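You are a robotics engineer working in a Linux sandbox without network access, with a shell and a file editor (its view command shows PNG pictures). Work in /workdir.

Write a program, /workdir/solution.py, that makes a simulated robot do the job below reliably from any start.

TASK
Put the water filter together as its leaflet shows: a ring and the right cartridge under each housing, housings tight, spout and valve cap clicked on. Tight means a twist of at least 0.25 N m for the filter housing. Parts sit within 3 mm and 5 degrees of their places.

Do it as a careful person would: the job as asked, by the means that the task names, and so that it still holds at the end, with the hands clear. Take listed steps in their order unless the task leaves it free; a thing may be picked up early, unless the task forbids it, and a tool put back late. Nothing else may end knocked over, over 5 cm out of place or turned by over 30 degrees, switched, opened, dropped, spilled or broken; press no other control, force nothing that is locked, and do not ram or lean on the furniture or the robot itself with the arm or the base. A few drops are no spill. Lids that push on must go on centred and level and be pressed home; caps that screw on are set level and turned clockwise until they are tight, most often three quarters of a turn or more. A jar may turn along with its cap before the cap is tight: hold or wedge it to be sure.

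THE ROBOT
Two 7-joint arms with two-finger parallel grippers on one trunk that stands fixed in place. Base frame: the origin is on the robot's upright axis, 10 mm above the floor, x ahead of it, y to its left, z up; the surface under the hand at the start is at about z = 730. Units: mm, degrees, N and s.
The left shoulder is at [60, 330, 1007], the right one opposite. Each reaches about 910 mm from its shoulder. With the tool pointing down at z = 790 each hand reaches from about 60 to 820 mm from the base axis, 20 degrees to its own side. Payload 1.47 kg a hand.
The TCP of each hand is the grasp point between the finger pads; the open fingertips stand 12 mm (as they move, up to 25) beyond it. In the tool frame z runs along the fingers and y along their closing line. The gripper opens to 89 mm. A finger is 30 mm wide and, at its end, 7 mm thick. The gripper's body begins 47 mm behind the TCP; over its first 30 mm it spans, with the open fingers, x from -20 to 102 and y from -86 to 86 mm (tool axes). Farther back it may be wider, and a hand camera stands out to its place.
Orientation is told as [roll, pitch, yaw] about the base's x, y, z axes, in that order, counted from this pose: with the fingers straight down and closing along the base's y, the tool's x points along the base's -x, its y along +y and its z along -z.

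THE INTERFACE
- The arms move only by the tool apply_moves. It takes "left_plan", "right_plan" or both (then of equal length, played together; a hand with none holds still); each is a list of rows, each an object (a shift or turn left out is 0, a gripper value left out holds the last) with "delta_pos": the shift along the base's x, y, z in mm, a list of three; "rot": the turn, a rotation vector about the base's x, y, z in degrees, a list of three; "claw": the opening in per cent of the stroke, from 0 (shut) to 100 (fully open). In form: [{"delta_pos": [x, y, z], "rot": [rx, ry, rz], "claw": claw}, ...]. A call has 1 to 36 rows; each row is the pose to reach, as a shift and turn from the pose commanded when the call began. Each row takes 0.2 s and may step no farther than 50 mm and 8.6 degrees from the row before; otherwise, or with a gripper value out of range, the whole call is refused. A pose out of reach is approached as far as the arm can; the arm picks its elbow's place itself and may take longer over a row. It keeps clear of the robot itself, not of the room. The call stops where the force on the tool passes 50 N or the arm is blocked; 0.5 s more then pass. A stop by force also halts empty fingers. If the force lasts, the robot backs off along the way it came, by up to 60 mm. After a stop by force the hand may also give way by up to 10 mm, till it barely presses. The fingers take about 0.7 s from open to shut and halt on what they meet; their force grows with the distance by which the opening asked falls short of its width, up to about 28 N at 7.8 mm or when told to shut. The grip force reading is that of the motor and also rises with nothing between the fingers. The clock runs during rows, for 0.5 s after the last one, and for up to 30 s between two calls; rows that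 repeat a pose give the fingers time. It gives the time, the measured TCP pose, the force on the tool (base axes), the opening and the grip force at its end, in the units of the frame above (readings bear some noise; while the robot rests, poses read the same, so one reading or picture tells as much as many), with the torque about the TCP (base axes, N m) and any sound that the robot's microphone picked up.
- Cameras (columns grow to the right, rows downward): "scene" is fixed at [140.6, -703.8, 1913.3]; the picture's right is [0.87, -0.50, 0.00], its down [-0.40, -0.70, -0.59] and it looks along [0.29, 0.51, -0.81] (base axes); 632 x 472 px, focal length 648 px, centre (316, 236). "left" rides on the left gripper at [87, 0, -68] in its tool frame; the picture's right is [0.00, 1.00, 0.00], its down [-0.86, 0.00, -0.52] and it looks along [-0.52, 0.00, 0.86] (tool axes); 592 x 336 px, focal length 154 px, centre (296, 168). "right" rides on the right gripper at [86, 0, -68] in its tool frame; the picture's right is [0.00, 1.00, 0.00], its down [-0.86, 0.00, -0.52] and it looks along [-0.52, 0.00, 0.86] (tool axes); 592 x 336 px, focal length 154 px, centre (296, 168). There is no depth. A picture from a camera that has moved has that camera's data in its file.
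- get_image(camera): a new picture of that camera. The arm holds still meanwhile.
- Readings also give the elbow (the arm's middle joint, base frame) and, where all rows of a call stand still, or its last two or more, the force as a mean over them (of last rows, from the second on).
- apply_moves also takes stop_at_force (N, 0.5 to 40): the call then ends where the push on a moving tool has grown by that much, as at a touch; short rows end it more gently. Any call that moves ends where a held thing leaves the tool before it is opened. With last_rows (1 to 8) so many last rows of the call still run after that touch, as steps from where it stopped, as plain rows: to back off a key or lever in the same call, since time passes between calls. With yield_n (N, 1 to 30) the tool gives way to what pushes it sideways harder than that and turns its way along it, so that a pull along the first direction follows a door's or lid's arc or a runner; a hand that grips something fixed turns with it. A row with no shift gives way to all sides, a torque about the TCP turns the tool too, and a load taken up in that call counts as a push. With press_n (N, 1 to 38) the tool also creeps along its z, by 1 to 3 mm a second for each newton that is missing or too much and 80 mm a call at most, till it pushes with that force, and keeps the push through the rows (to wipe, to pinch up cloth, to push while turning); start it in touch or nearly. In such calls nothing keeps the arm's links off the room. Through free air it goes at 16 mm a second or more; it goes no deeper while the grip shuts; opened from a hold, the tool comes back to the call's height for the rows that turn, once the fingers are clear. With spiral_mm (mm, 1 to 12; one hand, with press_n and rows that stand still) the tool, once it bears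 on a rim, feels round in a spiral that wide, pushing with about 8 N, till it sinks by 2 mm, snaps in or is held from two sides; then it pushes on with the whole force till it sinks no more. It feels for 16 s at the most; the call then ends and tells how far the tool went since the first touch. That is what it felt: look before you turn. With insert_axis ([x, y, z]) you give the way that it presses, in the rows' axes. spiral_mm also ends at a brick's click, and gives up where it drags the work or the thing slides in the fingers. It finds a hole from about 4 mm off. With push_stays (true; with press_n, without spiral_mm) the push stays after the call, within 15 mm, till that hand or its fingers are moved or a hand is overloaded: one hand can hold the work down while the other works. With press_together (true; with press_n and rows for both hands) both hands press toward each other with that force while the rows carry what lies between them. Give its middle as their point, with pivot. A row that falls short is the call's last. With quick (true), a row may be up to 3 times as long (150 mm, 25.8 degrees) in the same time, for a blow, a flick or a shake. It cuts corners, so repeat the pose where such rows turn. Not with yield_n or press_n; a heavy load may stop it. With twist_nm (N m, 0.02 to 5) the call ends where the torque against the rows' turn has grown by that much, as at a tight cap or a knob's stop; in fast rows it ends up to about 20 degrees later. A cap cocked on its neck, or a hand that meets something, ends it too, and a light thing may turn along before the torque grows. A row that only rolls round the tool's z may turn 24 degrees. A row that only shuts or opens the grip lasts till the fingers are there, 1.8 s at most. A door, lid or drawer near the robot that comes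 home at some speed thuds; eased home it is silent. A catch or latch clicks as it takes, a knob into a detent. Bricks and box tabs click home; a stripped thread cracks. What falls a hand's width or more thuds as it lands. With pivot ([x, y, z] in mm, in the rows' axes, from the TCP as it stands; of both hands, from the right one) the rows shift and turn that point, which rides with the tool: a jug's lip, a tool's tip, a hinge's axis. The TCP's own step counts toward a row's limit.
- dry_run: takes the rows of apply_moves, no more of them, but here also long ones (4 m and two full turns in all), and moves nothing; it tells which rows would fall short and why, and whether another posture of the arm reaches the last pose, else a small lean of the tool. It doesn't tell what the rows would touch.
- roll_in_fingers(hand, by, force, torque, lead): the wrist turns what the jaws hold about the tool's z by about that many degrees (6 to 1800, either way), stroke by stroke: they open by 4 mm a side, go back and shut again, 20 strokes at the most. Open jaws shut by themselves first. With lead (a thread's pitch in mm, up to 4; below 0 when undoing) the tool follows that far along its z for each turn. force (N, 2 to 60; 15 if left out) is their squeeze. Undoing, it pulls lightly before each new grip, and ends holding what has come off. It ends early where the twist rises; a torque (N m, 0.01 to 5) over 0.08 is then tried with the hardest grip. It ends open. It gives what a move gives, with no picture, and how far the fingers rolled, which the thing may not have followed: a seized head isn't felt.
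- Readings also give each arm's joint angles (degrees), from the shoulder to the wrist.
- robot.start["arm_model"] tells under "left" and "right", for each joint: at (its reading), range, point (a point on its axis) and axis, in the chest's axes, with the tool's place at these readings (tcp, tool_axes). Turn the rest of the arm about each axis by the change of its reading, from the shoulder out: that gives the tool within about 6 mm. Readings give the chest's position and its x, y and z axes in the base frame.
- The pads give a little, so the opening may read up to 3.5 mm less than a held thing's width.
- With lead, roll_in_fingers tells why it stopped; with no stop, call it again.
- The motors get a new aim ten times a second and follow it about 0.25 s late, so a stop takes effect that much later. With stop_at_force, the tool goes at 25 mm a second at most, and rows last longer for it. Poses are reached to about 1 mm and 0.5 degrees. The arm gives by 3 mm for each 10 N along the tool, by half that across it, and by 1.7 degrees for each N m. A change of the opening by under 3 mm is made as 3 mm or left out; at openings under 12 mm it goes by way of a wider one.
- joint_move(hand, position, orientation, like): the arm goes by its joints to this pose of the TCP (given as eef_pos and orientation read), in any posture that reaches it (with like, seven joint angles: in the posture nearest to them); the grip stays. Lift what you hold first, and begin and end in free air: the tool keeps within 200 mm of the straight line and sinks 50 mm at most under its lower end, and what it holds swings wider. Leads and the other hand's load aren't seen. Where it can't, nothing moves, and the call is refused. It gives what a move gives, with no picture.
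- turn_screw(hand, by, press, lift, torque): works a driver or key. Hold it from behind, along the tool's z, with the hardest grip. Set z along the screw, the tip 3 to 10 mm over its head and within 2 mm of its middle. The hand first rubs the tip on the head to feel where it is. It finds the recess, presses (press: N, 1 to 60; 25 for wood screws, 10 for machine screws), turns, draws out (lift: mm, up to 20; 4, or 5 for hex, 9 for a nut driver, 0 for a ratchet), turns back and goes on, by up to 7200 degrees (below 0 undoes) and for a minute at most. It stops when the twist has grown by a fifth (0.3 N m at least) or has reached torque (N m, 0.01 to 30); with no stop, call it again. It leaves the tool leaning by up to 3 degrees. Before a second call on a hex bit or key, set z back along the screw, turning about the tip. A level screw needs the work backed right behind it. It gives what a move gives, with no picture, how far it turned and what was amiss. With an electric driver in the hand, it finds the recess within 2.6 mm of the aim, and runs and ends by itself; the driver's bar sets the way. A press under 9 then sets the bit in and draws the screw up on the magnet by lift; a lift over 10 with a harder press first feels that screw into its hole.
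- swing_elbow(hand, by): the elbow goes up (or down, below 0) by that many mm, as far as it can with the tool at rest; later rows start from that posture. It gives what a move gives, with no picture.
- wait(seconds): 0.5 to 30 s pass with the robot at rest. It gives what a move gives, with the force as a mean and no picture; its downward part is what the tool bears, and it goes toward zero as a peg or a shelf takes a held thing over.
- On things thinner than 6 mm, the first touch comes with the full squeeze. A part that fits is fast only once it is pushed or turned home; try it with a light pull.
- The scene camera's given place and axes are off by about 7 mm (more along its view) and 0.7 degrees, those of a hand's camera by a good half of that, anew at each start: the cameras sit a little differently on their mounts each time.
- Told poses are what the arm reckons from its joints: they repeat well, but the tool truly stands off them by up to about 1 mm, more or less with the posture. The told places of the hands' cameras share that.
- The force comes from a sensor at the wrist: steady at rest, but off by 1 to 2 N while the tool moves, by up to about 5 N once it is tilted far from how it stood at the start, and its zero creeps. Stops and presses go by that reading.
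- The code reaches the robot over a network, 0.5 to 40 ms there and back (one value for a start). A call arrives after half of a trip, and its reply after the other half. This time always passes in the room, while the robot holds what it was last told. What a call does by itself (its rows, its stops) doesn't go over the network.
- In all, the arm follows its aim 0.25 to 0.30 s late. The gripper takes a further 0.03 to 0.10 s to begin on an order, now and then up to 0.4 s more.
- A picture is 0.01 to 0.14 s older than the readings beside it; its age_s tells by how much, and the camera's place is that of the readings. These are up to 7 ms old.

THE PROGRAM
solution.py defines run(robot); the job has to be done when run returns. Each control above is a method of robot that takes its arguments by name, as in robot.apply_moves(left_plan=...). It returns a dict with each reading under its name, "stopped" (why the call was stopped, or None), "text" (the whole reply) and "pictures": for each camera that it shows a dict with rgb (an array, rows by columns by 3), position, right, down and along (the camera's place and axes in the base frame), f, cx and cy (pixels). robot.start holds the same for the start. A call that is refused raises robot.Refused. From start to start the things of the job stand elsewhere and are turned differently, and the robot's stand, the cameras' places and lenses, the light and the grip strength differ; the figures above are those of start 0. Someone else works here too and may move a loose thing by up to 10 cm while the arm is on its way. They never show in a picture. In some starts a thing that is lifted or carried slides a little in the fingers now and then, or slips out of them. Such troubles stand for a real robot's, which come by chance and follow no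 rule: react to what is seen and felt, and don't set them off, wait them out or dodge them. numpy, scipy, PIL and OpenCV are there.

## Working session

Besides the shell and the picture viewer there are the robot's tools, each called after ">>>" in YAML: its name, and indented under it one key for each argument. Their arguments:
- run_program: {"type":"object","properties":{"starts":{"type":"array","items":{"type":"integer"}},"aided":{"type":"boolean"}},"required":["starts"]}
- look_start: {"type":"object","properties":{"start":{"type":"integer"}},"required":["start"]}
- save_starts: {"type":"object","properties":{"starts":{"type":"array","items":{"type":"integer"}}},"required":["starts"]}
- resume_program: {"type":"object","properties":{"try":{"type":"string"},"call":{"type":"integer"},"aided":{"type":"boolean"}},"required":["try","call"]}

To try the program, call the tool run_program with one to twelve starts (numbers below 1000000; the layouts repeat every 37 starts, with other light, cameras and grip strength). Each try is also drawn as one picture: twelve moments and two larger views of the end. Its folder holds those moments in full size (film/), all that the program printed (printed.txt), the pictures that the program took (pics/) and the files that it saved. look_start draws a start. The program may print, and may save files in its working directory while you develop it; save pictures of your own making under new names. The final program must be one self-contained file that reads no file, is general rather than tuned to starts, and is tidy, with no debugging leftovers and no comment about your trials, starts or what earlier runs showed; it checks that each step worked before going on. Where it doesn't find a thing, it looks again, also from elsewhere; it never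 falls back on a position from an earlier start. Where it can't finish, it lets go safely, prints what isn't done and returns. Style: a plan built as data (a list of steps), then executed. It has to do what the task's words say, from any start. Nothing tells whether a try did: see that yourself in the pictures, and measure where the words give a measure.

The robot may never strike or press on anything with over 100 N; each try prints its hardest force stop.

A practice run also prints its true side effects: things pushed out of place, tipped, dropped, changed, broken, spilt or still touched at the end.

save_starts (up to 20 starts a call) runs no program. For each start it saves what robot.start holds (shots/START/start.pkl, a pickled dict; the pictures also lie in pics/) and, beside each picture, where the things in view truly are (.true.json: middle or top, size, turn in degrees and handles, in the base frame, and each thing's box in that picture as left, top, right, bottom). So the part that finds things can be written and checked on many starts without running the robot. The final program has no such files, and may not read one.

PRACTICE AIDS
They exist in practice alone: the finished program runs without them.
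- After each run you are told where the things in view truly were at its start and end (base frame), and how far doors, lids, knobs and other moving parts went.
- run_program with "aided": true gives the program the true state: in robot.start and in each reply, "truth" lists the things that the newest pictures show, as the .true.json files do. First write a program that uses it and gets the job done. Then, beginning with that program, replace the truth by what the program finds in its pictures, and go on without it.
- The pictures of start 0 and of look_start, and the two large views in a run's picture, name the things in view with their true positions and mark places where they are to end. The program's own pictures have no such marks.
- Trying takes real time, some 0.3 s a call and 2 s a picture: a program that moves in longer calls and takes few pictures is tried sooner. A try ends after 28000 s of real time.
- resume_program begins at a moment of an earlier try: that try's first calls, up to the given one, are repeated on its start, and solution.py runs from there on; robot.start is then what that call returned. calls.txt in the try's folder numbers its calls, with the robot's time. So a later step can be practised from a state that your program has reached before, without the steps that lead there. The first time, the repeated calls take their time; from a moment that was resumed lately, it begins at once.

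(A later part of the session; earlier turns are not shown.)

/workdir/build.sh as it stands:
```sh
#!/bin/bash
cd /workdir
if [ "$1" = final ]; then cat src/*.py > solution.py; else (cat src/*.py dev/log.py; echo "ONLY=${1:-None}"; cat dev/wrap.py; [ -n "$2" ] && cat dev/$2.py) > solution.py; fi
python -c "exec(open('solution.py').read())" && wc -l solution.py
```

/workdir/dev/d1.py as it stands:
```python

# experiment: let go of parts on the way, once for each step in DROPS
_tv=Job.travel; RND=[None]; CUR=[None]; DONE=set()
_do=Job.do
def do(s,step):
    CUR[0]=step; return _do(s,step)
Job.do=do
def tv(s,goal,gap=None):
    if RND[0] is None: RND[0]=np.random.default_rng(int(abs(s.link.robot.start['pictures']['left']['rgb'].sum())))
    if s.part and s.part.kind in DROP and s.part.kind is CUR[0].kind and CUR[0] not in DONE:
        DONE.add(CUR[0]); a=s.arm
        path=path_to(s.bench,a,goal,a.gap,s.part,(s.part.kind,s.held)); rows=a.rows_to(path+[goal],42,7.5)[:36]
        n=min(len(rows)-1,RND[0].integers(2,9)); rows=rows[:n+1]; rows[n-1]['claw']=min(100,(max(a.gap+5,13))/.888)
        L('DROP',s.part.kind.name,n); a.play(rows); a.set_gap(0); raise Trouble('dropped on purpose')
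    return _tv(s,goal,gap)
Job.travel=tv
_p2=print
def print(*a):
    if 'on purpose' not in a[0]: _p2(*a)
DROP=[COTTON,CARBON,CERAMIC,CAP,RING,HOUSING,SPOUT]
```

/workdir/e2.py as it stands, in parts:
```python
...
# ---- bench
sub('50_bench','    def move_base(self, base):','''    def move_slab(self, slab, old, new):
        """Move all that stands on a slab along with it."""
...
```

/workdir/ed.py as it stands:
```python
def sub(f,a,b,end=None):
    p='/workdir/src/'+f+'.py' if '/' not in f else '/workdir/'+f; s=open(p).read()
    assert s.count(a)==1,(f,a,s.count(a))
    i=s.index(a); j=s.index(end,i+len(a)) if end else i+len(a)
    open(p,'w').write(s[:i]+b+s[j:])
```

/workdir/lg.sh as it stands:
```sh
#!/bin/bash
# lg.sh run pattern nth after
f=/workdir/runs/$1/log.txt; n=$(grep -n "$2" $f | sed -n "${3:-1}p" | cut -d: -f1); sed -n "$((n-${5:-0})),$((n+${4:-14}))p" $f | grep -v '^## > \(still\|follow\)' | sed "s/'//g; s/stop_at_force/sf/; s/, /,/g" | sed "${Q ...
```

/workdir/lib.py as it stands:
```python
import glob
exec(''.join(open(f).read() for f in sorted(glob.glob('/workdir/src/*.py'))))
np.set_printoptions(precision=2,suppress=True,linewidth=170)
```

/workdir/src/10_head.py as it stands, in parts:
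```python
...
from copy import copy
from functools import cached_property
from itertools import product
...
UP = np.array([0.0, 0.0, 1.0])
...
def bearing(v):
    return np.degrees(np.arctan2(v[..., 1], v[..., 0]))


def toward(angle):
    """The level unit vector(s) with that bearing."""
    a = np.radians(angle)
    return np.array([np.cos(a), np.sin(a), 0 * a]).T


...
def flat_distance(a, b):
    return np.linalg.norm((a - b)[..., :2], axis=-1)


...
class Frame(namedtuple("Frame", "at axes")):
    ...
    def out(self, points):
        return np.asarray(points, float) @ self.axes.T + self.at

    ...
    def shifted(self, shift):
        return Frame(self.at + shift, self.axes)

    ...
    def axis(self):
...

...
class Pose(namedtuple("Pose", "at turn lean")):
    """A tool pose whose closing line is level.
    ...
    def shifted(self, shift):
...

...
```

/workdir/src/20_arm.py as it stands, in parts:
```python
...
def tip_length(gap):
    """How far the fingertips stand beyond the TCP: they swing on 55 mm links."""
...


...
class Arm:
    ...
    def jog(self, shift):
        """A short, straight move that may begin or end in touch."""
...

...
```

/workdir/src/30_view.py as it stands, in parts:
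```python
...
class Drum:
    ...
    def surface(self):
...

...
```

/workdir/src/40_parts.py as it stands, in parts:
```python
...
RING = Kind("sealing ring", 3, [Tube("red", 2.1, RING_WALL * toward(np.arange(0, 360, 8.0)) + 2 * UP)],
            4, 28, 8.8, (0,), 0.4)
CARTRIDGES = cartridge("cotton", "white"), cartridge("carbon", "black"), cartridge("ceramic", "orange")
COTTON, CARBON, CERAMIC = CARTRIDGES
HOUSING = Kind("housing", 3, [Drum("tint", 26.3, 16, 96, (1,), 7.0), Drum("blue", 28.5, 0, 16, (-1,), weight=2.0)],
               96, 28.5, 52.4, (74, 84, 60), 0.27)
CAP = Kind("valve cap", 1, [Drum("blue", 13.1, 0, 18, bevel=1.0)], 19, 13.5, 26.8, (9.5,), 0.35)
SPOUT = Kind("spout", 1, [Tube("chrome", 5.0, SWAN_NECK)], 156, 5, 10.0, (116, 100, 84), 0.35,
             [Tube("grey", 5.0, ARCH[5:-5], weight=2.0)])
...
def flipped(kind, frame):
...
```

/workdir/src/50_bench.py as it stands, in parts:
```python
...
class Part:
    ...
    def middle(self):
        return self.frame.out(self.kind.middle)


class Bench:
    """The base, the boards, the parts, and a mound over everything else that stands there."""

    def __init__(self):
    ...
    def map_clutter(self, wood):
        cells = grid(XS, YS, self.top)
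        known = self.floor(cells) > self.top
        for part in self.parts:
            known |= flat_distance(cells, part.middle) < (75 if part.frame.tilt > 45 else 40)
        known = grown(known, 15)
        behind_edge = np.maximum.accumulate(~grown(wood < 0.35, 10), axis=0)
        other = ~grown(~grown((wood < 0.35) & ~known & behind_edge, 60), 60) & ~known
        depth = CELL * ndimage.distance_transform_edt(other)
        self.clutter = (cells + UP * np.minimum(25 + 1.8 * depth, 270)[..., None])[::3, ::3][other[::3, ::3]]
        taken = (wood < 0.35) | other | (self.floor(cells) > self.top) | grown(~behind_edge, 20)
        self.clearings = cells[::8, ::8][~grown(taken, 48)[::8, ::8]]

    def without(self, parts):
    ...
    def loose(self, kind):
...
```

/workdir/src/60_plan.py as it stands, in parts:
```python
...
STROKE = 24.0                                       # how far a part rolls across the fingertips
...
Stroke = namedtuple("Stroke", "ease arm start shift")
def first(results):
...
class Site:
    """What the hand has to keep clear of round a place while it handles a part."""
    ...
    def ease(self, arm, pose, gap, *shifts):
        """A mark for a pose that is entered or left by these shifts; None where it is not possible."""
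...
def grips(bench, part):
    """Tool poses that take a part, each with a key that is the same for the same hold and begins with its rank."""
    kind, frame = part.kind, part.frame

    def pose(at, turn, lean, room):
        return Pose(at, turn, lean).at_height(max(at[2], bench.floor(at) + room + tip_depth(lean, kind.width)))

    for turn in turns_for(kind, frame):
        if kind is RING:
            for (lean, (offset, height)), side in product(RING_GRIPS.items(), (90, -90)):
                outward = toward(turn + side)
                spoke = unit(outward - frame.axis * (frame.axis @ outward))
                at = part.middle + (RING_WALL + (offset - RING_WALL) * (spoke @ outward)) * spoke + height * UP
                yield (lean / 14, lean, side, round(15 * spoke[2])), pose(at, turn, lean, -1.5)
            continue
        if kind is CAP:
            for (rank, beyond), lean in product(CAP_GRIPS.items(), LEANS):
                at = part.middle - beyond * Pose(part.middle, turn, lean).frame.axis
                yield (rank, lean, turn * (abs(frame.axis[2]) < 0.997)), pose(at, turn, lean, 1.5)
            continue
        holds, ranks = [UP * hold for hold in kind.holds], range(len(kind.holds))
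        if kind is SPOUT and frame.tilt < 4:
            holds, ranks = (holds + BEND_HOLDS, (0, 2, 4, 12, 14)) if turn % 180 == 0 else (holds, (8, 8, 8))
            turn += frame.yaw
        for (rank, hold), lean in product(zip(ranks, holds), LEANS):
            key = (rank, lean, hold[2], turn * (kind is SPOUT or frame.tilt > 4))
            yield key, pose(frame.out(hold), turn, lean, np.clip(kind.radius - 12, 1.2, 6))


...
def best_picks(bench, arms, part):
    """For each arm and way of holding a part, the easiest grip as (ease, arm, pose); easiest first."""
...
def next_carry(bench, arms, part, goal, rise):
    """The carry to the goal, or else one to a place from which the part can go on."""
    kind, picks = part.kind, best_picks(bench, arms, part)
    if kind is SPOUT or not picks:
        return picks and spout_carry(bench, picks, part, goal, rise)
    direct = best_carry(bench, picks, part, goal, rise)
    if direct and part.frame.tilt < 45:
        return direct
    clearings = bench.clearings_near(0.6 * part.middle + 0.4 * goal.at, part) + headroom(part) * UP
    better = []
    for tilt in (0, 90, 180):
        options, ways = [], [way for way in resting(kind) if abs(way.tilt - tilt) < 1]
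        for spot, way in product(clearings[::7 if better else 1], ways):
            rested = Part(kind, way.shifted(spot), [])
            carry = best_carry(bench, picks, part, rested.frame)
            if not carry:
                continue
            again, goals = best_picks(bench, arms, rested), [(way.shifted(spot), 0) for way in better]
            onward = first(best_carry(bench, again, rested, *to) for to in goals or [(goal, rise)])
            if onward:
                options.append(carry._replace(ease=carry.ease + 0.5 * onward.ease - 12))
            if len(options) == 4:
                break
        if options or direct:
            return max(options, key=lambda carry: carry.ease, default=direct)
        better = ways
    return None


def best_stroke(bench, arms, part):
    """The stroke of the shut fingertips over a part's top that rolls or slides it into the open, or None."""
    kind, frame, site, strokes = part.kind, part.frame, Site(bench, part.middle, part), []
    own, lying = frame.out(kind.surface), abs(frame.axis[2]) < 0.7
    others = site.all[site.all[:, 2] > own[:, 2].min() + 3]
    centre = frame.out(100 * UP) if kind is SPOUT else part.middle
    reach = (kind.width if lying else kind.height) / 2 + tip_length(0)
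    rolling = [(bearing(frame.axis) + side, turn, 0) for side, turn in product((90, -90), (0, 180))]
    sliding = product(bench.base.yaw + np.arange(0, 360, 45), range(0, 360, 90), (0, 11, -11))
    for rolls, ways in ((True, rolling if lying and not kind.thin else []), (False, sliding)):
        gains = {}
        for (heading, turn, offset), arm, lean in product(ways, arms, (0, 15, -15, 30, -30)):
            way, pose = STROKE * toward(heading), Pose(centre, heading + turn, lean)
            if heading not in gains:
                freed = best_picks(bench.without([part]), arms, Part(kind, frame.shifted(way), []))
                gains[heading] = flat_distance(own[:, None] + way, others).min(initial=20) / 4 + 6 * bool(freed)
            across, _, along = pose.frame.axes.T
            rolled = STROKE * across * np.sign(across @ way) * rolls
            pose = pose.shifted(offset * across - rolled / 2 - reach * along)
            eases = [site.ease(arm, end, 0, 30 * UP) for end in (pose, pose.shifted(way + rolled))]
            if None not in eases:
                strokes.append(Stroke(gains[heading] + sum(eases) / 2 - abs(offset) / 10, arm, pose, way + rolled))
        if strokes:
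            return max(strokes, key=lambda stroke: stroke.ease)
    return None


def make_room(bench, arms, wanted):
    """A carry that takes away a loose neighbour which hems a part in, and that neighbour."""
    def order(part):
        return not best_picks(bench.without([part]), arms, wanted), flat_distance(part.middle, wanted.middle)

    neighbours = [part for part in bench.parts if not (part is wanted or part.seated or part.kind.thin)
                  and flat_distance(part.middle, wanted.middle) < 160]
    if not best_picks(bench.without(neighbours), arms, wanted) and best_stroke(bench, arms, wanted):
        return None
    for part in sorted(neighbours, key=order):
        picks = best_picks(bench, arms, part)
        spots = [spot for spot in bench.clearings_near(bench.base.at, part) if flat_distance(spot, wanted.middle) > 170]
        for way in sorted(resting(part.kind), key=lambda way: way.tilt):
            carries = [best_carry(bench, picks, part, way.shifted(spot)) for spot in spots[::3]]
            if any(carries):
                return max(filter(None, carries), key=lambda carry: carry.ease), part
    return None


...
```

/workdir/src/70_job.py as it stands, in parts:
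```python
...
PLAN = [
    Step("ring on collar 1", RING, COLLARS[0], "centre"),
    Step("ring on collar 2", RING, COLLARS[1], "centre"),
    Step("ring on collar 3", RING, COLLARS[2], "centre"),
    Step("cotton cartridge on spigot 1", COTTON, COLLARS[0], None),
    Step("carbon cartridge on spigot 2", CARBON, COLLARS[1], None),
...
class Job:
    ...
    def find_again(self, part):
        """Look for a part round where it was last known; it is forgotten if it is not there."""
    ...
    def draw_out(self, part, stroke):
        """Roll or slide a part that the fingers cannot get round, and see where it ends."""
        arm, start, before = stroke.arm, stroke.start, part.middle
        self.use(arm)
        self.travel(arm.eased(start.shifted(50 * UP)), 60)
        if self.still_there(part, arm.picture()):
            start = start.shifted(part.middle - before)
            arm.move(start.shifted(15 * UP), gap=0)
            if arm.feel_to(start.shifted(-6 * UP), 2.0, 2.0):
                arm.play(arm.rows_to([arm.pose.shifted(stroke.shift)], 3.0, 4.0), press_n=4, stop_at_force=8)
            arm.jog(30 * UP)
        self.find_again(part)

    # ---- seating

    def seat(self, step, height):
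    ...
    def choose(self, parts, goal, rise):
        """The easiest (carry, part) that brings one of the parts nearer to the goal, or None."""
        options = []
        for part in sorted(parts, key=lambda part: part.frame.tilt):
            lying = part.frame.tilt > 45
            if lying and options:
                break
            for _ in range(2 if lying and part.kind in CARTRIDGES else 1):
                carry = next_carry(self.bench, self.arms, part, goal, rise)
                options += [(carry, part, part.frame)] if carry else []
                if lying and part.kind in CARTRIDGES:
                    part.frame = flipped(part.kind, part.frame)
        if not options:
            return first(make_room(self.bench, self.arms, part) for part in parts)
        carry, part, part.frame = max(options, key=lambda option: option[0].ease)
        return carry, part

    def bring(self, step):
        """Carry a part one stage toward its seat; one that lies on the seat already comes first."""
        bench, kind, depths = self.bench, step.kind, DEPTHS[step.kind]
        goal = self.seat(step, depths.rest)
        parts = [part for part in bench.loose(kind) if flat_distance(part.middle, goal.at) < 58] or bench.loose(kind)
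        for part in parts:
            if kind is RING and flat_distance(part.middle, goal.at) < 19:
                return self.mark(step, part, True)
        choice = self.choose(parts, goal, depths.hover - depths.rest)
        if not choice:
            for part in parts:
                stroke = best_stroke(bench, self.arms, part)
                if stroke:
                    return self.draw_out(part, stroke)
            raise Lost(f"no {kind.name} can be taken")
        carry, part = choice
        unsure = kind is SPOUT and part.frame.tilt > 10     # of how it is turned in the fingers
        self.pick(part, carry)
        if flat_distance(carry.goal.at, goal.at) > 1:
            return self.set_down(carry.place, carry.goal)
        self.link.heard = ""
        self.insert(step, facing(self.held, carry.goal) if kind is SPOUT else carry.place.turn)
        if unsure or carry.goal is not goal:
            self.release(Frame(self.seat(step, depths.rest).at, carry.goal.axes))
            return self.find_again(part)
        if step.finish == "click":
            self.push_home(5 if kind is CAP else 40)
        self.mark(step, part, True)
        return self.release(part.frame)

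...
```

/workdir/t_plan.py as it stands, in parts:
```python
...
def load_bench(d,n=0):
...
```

View /workdir/v/a.png

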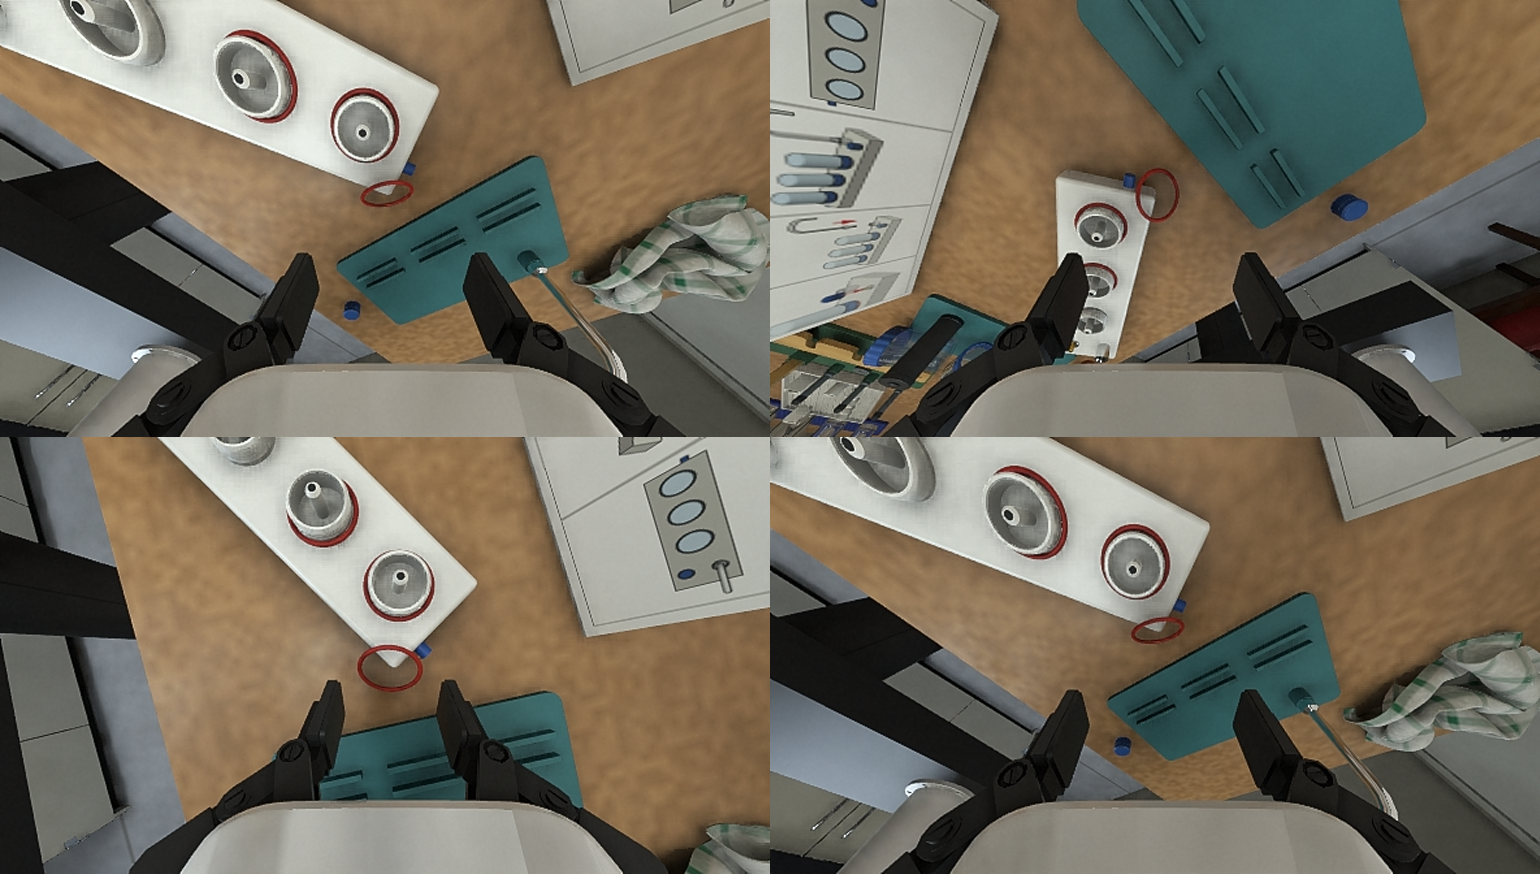

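```bash
cd /workdir && n=$(grep -c '> pick' runs/021_start0/log.txt); W=210 ./lg.sh 021_start0 '> pick' $((n-1)) 11; W=210 ./lg.sh 021_start0 '> pick' $n 9; cat t_drop.py
```

```text
## > pick sealing ring [ 635.9 -220.   752.6] ease 4.9 right lean 0/6 roll -27/-51 goal [ 560. -210.  756.]
148 t311 r 16  -> [641.6,-204.8,818.7] [0.1,0.1,165.4] F[-0.2,-0.3,0.3] Tz-0.01 g44.8/0.1 
149 pic right #43
## < still_there (True,1.00,ERR [ 0.8 -0.1  0. ] tilt 48.0/48)
150 t312 r 2  -> [642.4,-205.0,805.9] [0.1,0.1,164.9] F[-0.2,-0.1,0.4] Tz0.0 g20.0/0.1 
151 t314 r 10 {sf: 3.0} -> [642.3,-204.4,794.0] [-0.5,0.3,164.9] F[0.3,0.0,2.9] Tz-0.01 g20.0/0.0 
152 t315 r 1  -> [643.5,-203.1,798.5] [-0.2,0.6,164.9] F[1.3,0.9,8.4] Tz-0.04 g4.4/26.2 
153 t316 r 7 {sf: 7.0} -> [641.3,-204.2,810.0] [0.0,0.2,164.8] F[0.0,-0.1,0.4] Tz-0.01 g0.0/21.9 [STOP 4 (right hand): the held thing left the tool; the commanded pose is now the measured one]
## PRINT ring on collar 3: the sealing ring has slipped out
## > recover 
154 t318 r 6  -> [641.2,-204.2,850.4] [0.0,0.2,164.9] F[-0.1,-0.2,0.3] Tz-0.02 g0.0/21.8 
## > pick sealing ring [ 634.4 -223.2  752.1] ease 6.3 right lean 0/2 roll -27/3 goal [ 480.  -130.   755.3]
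172 t362 l 4  -> [369.6,439.9,1037.1] [0.0,24.8,-179.9] F[-0.4,-0.3,0.7] Tz0.02 g88.8/0.0 
173 t363 joint l 0  -> [369.5,440.0,1037.3] [0.0,24.8,-179.9] F[-0.6,0.2,0.3] Tz-0.01 g88.8/0.2 
174 t367 r 20  -> [638.9,-206.9,818.2] [-0.1,-0.1,164.9] F[-0.1,-0.2,0.4] Tz-0.02 g44.4/0.0 
175 pic right #50
## < still_there (True,0.99,ERR [ 0.9 -0.2  0.2] tilt 45.8/46)
176 t368 r 2  -> [639.5,-206.7,803.9] [-0.1,0.0,164.9] F[-0.3,-0.1,0.2] Tz-0.01 g19.2/0.0 
177 t371 r 10 {sf: 3.0} -> [639.0,-206.6,793.7] [-0.1,-0.1,164.9] F[-0.2,-0.3,0.8] Tz-0.02 g19.2/0.0 ["STOP 10 (right hand): force
178 t372 r 2  -> [639.0,-206.6,793.7] [-0.1,-0.1,164.9] F[-0.3,-0.2,0.5] Tz-0.02 g19.6/0.0 
import sys; args=sys.argv[1:]; sys.argv=sys.argv[:1]
from t_plan import *
from multiprocessing import Pool
P=list(PLAN)
def case(d,k,seed):
    rng=np.random.default_rng(seed); j=load_bench(d); b=j.bench
    for st in P[:k]: j.mark(st,b.loose(st.kind)[0],True)
    st=P[k]; kind=st.kind
    if not b.loose(kind): return None
    p=b.loose(kind)[0]; a,g=p.middle,j.seat(st,0).at
    while True:
        at=a+rng.uniform(0,1)*(g-a)+rng.normal(size=3)*60; at[2]=b.floor(at)
        ways=resting(kind); w=ways[rng.integers(len(ways))]
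        if kind is CAP and rng.random()<.6: w=flipped(CAP,ways[0])
        f=Frame.upright(at,rng.uniform(0,360)).carrying(w)
        if kind.distance(f.into(np.concatenate([b.obstacles(p),b.clutter]))).min()>-0.1 and (f.out(kind.surface)[:,2]-b.floor(f.out(kind.surface))).min()>-1 and flat_distance(b.clutter,at).min()>50 and flat_distance(b.spots,at).min()<10: break
    p.frame=f; return j,p,st
def one(a):
    c=case(*a)
    if not c: return a,['none'],0,''
    j,p,st=c; info='%s tilt %.0f floor %.0f base %.0f'%(p.middle.round(),p.frame.tilt,j.bench.floor(p.middle)-j.bench.top,BASE.outside(j.bench.base.into(p.middle)))
    PLAN[:]=[st]; t=time.time(); return a,simulate(j),time.time()-t,info
if __name__=='__main__':
    D=sorted({f.split('/')[1] for f in glob.glob('runs/01[0-3]*/bench*.pkl')})
    for k in map(int,args):
        R=Pool(2).map(one,[(d,k,100*i+s) for i,d in enumerate(D) for s in range(2)],1)
        bad=[r for r in R if 'FAIL' in r[1][-1] or '>' in r[1][-1]]
        print(P[k].title,'fail',len(bad),'of',len(R),'time max %.0f mean %.0f'%(max(r[2] for r in R),np.mean([r[2] for r in R])),'stages',np.bincount([len(r[1]) for r in R]))
        for r in bad: print('  ',r[0],r[1],'%.0f'%r[2],r[3])
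```

```bash
cd /workdir && export OMP_NUM_THREADS=1 && cat > e1.py <<'EOF'
from ed import sub
sub('60_plan','''* spoke + height * UP
''','''* spoke
                at = at + (height - 8 * part.is_toppled) * UP
''')
sub('60_plan','''    if direct and part.frame.tilt < 45:
''','''    if direct and not part.is_toppled:
''')
sub('50_bench','''        return self.frame.out(self.kind.middle)
''','''        return self.frame.out(self.kind.middle)

    @property
    def is_toppled(self):
        return self.frame.tilt > (20 if self.kind is RING else 45)
''')
sub('50_bench','(75 if part.frame.tilt > 45 else 40)','(75 if part.is_toppled else 40)')
sub('60_plan','''def best_stroke(''','''def strokes(bench, part, rolls):
    """The (heading, start, shift) of strokes with the shut fingertips that roll a part, or else slide it."""
    kind, frame = part.kind, part.frame
    lying = abs(frame.axis[2]) < 0.7
    reach = (kind.width if lying else kind.height) / 2 + tip_length(0)
    ways = product(bench.base.yaw + np.arange(0, 360, 45), range(0, 360, 90), (0, 11, -11))
    if rolls:
        ways = product(bearing(frame.axis) + np.array([90, -90]), (0, 180), [0]) if lying and not kind.thin else []
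    for (heading, turn, offset), lean in product(ways, (0, 15, -15, 30, -30)):
        way = STROKE * toward(heading)
        touch = {SPOUT: 100 * UP, RING: kind.surface[np.argmax(frame.out(kind.surface) @ way)]}.get(kind, kind.middle)
        pose = Pose(frame.out(touch), heading + turn, lean)
        across, _, along = pose.frame.axes.T
        rolled = STROKE * across * np.sign(across @ way) * rolls
        yield heading, pose.shifted(offset * across - rolled / 2 - reach * along), way + rolled


def best_stroke(bench, arms, part):
    """The stroke over a part's top that brings it farthest into the open, or None."""
    site, own = Site(bench, part.middle, part), part.frame.out(part.kind.surface)
    others = site.all[site.all[:, 2] > own[:, 2].min() + 3]

    @cache
    def gain(heading):
        way = STROKE * toward(heading)
        freed = best_picks(bench.without([part]), arms, Part(part.kind, part.frame.shifted(way), []))
        return flat_distance(own[:, None] + way, others).min(initial=20) / 4 + 6 * bool(freed)

    for rolls in (True, False):
        options = []
        for (heading, start, shift), arm in product(strokes(bench, part, rolls), arms):
            eases = [site.ease(arm, end, 0, 30 * UP) for end in (start, start.shifted(shift))]
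            if None not in eases:
                options.append(Stroke(gain(heading) + sum(eases) / 2, arm, start, shift))
        if options:
            return max(options, key=lambda stroke: stroke.ease)
    return None


''','def make_room(')
sub('10_head','from functools import cached_property','from functools import cache, cached_property')
sub('70_job','''            arm.jog(30 * UP)
        self.find_again(part)
''','''            arm.jog(30 * UP)
        self.find_again(part)
        if flat_distance(part.middle, before) < 5:
            arm.balked.append(start)
''')
sub('70_job','''        options = []
        for part in sorted(parts, key=lambda part: part.frame.tilt):
''','''        options = []
        for part in sorted(parts, key=lambda part: part.frame.tilt):
            if part.is_toppled and options:
                break
            frames = [part.frame]
            if part.is_toppled and part.kind in CARTRIDGES:     # either end will do for its foot
                frames.append(flipped(part.kind, part.frame))
            for frame in frames:
                carry = next_carry(self.bench.without([part]), self.arms, Part(part.kind, frame, []), goal, rise)
                if carry:
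                    options.append((carry, part, frame))
        if not options:
            return first(make_room(self.bench, self.arms, part) for part in parts)
        carry, part, frame = max(options, key=lambda option: option[0].ease)
        part.frame = frame
        return carry, part

''','    def bring(')
sub('./dev/d1.py','DROP=[COTTON,CARBON,CERAMIC,CAP,RING,HOUSING,SPOUT]','DROP=[COTTON,CARBON,CERAMIC,CAP,RING,HOUSING,SPOUT]')
EOF
python e1.py; cat > t_x.py <<'EOF'
import sys; sys.argv=sys.argv[:1]
from t_plan import *
j=load_bench('021_start0',-1); b=j.bench; p=b.loose(RING)[0]
t=time.time(); print(p.middle,p.frame.tilt,best_stroke(b,j.arms,p),time.time()-t)
print(j.choose([p],j.seat(PLAN[2],50),20))
EOF
python t_x.py; ./build.sh final
```

```text
[ 634.44 -223.15  752.09] 45.58685072989604 Stroke(ease=np.float64(13.761748852478888), arm=<lib.Arm object at 0x7f7e58da02d0>, start=Pose(at=array([ 603.26, -236.51,  768.73]), turn=np.float64(396.88529667248804), lean=0), shift=array([-19.2 , -14.41,   0.  ])) 1.9994864463806152
None
1994 solution.py
```

>>> run_program:
  starts: [48,65]

```text
start 48: the program ran to its end; ended at 781 s after 324 calls; force stops 0; side effects: none; picture: runs/022_start48/film.png
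truly, at the start (base frame, mm): filter base middle [591.0, 98.0, 767.0], turned 134.0 degrees; cotton cartridge middle [606.0, 334.0, 793.0], turned 53.0 degrees; carbon cartridge middle [680.0, 363.0, 793.0], turned -82.0 degrees; ceramic cartridge middle [502.0, 338.0, 793.0], turned -82.0 degrees; sealing ring middle [558.0, -210.0, 757.0], turned -77.0 degrees; sealing ring middle [645.0, -189.0, 757.0], turned -77.0 degrees; sealing ring middle [733.0, -168.0, 757.0], turned -77.0 degrees; filter housing middle [460.0, 424.0, 774.0], turned -167.0 degrees; filter housing middle [579.0, 435.0, 795.0], turned -82.0 degrees; filter housing middle [668.0, 447.0, 795.0], turned -82.0 degrees; swan-neck spout middle [716.0, -260.0, 825.0], turned -167.0 degrees; valve cap middle [531.0, -307.0, 757.0], turned -94.0 degrees; cartridge board middle [585.0, 395.0, 743.0], turned -82.0 degrees; thumb nut middle [637.0, 658.0, 755.0], turned -81.0 degrees; seal board middle [654.0, -228.0, 753.0], turned -77.0 degrees; peg middle [619.0, 710.0, 780.0], turned -81.0 degrees
truly, at the end (base frame, mm): filter base middle [589.0, 98.0, 767.0], turned 134.0 degrees; cotton cartridge middle [671.0, 13.0, 817.0], turned -23.0 degrees; carbon cartridge middle [612.0, 74.0, 817.0], turned -81.0 degrees; ceramic cartridge middle [554.0, 135.0, 817.0], turned -96.0 degrees; sealing ring middle [613.0, 73.0, 773.0], turned -65.0 degrees; sealing ring middle [670.0, 12.0, 773.0], turned -92.0 degrees; sealing ring middle [554.0, 136.0, 773.0], turned -85.0 degrees; filter housing middle [554.0, 135.0, 823.0], turned 85.0 degrees; filter housing middle [612.0, 74.0, 823.0], turned -135.0 degrees; filter housing middle [671.0, 12.0, 823.0], turned -134.0 degrees; swan-neck spout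 middle [452.0, 203.0, 849.0], turned 134.0 degrees; valve cap middle [515.0, 213.0, 784.0], turned -64.0 degrees; cartridge board middle [584.0, 397.0, 743.0], turned -83.0 degrees; thumb nut middle [637.0, 658.0, 755.0], turned -81.0 degrees; peg middle [619.0, 710.0, 780.0], turned -81.0 degrees
done: ring on collar 1
done: ring on collar 2
ring on collar 3: the right arm was stopped on its way
done: ring on collar 3
done: cotton cartridge on spigot 1
done: carbon cartridge on spigot 2
done: ceramic cartridge on spigot 3
done: housing 1 screwed tight
done: housing 2 screwed tight
done: housing 3 screwed tight
done: valve cap clicked on
done: spout clicked on

start 65: the program ran to its end; ended at 739 s after 324 calls; force stops 0; side effects: none; picture: runs/022_start65/film.png
truly, at the start (base frame, mm): filter base middle [553.0, 19.0, 766.0], turned 127.0 degrees; cotton cartridge middle [495.0, 241.0, 792.0], turned 148.0 degrees; carbon cartridge middle [608.0, 261.0, 792.0], turned -90.0 degrees; ceramic cartridge middle [360.0, 227.0, 784.0], turned -167.0 degrees; sealing ring middle [437.0, -253.0, 756.0], turned -89.0 degrees; sealing ring middle [527.0, -251.0, 756.0], turned -89.0 degrees; sealing ring middle [617.0, -249.0, 756.0], turned -89.0 degrees; filter housing middle [428.0, 344.0, 794.0], turned -90.0 degrees; filter housing middle [520.0, 322.0, 774.0], turned 147.0 degrees; filter housing middle [608.0, 346.0, 794.0], turned -90.0 degrees; swan-neck spout middle [582.0, -335.0, 824.0], turned -179.0 degrees; valve cap middle [402.0, -315.0, 756.0], turned -144.0 degrees; cartridge board middle [518.0, 305.0, 742.0], turned -90.0 degrees; seal board middle [528.0, -291.0, 752.0], turned -89.0 degrees
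truly, at the end (base frame, mm): filter base middle [551.0, 21.0, 766.0], turned 127.0 degrees; cotton cartridge middle [622.0, -74.0, 816.0], turned 57.0 degrees; carbon cartridge middle [571.0, -6.0, 816.0], turned -75.0 degrees; ceramic cartridge middle [521.0, 62.0, 816.0], turned 177.0 degrees; sealing ring middle [520.0, 62.0, 772.0], turned -14.0 degrees; sealing ring middle [572.0, -6.0, 772.0], turned -72.0 degrees; filter housing middle [571.0, -6.0, 822.0], turned -148.0 degrees; filter housing middle [520.0, 62.0, 822.0], turned 52.0 degrees; filter housing middle [622.0, -74.0, 822.0], turned -165.0 degrees; swan-neck spout middle [429.0, 142.0, 848.0], turned 126.0 degrees; valve cap middle [491.0, 144.0, 783.0], turned 29.0 degrees; cartridge board middle [518.0, 305.0, 742.0], turned -90.0 degrees; seal board middle [527.0, -291.0, 752.0], turned -89.0 degrees; peg middle [616.0, 611.0, 779.0], turned -89.0 degrees; thumb nut middle [627.0, 557.0, 754.0], turned -89.0 degrees; peg middle [678.0, 612.0, 779.0], turned -89.0 degrees
done: ring on collar 1
done: ring on collar 2
done: ring on collar 3
done: cotton cartridge on spigot 1
done: carbon cartridge on spigot 2
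done: ceramic cartridge on spigot 3
done: housing 1 screwed tight
done: housing 2 screwed tight
done: housing 3 screwed tight
done: valve cap clicked on
done: spout clicked on
```

```bash
cd /workdir && ls runs/022_start48; sed -n 60,100p runs/022_start48/calls.txt | cut -c1-200; ./build.sh
```

```text
calls.txt
film
film.png
pics
printed.txt
solution.py
60 121.3 s joint_move
61 125.5 s apply_moves
62 125.5 s get_image
63 127.2 s apply_moves
64 129.6 s apply_moves
65 130.6 s apply_moves
66 131.6 s apply_moves
67 133.5 s apply_moves
68 136.6 s apply_moves
69 136.6 s get_image
70 138.0 s apply_moves
71 138.8 s apply_moves
72 141.0 s apply_moves
73 142.0 s apply_moves
74 143.0 s apply_moves
75 145.6 s apply_moves
76 145.6 s get_image
77 149.8 s apply_moves
78 149.9 s get_image
79 154.0 s apply_moves
80 154.0 s get_image
81 155.2 s apply_moves
82 157.6 s apply_moves
83 158.6 s apply_moves
84 159.5 s apply_moves
85 161.5 s apply_moves
86 165.0 s apply_moves
87 166.6 s apply_moves
88 168.3 s apply_moves
89 171.6 s joint_move
90 174.8 s apply_moves
91 174.8 s get_image
92 177.8 s apply_moves
93 177.8 s get_image
94 180.0 s apply_moves
95 180.0 s get_image
96 181.4 s apply_moves
97 182.3 s joint_move
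98 185.5 s apply_moves
99 185.5 s get_image
100 188.5 s apply_moves
2072 solution.py
```

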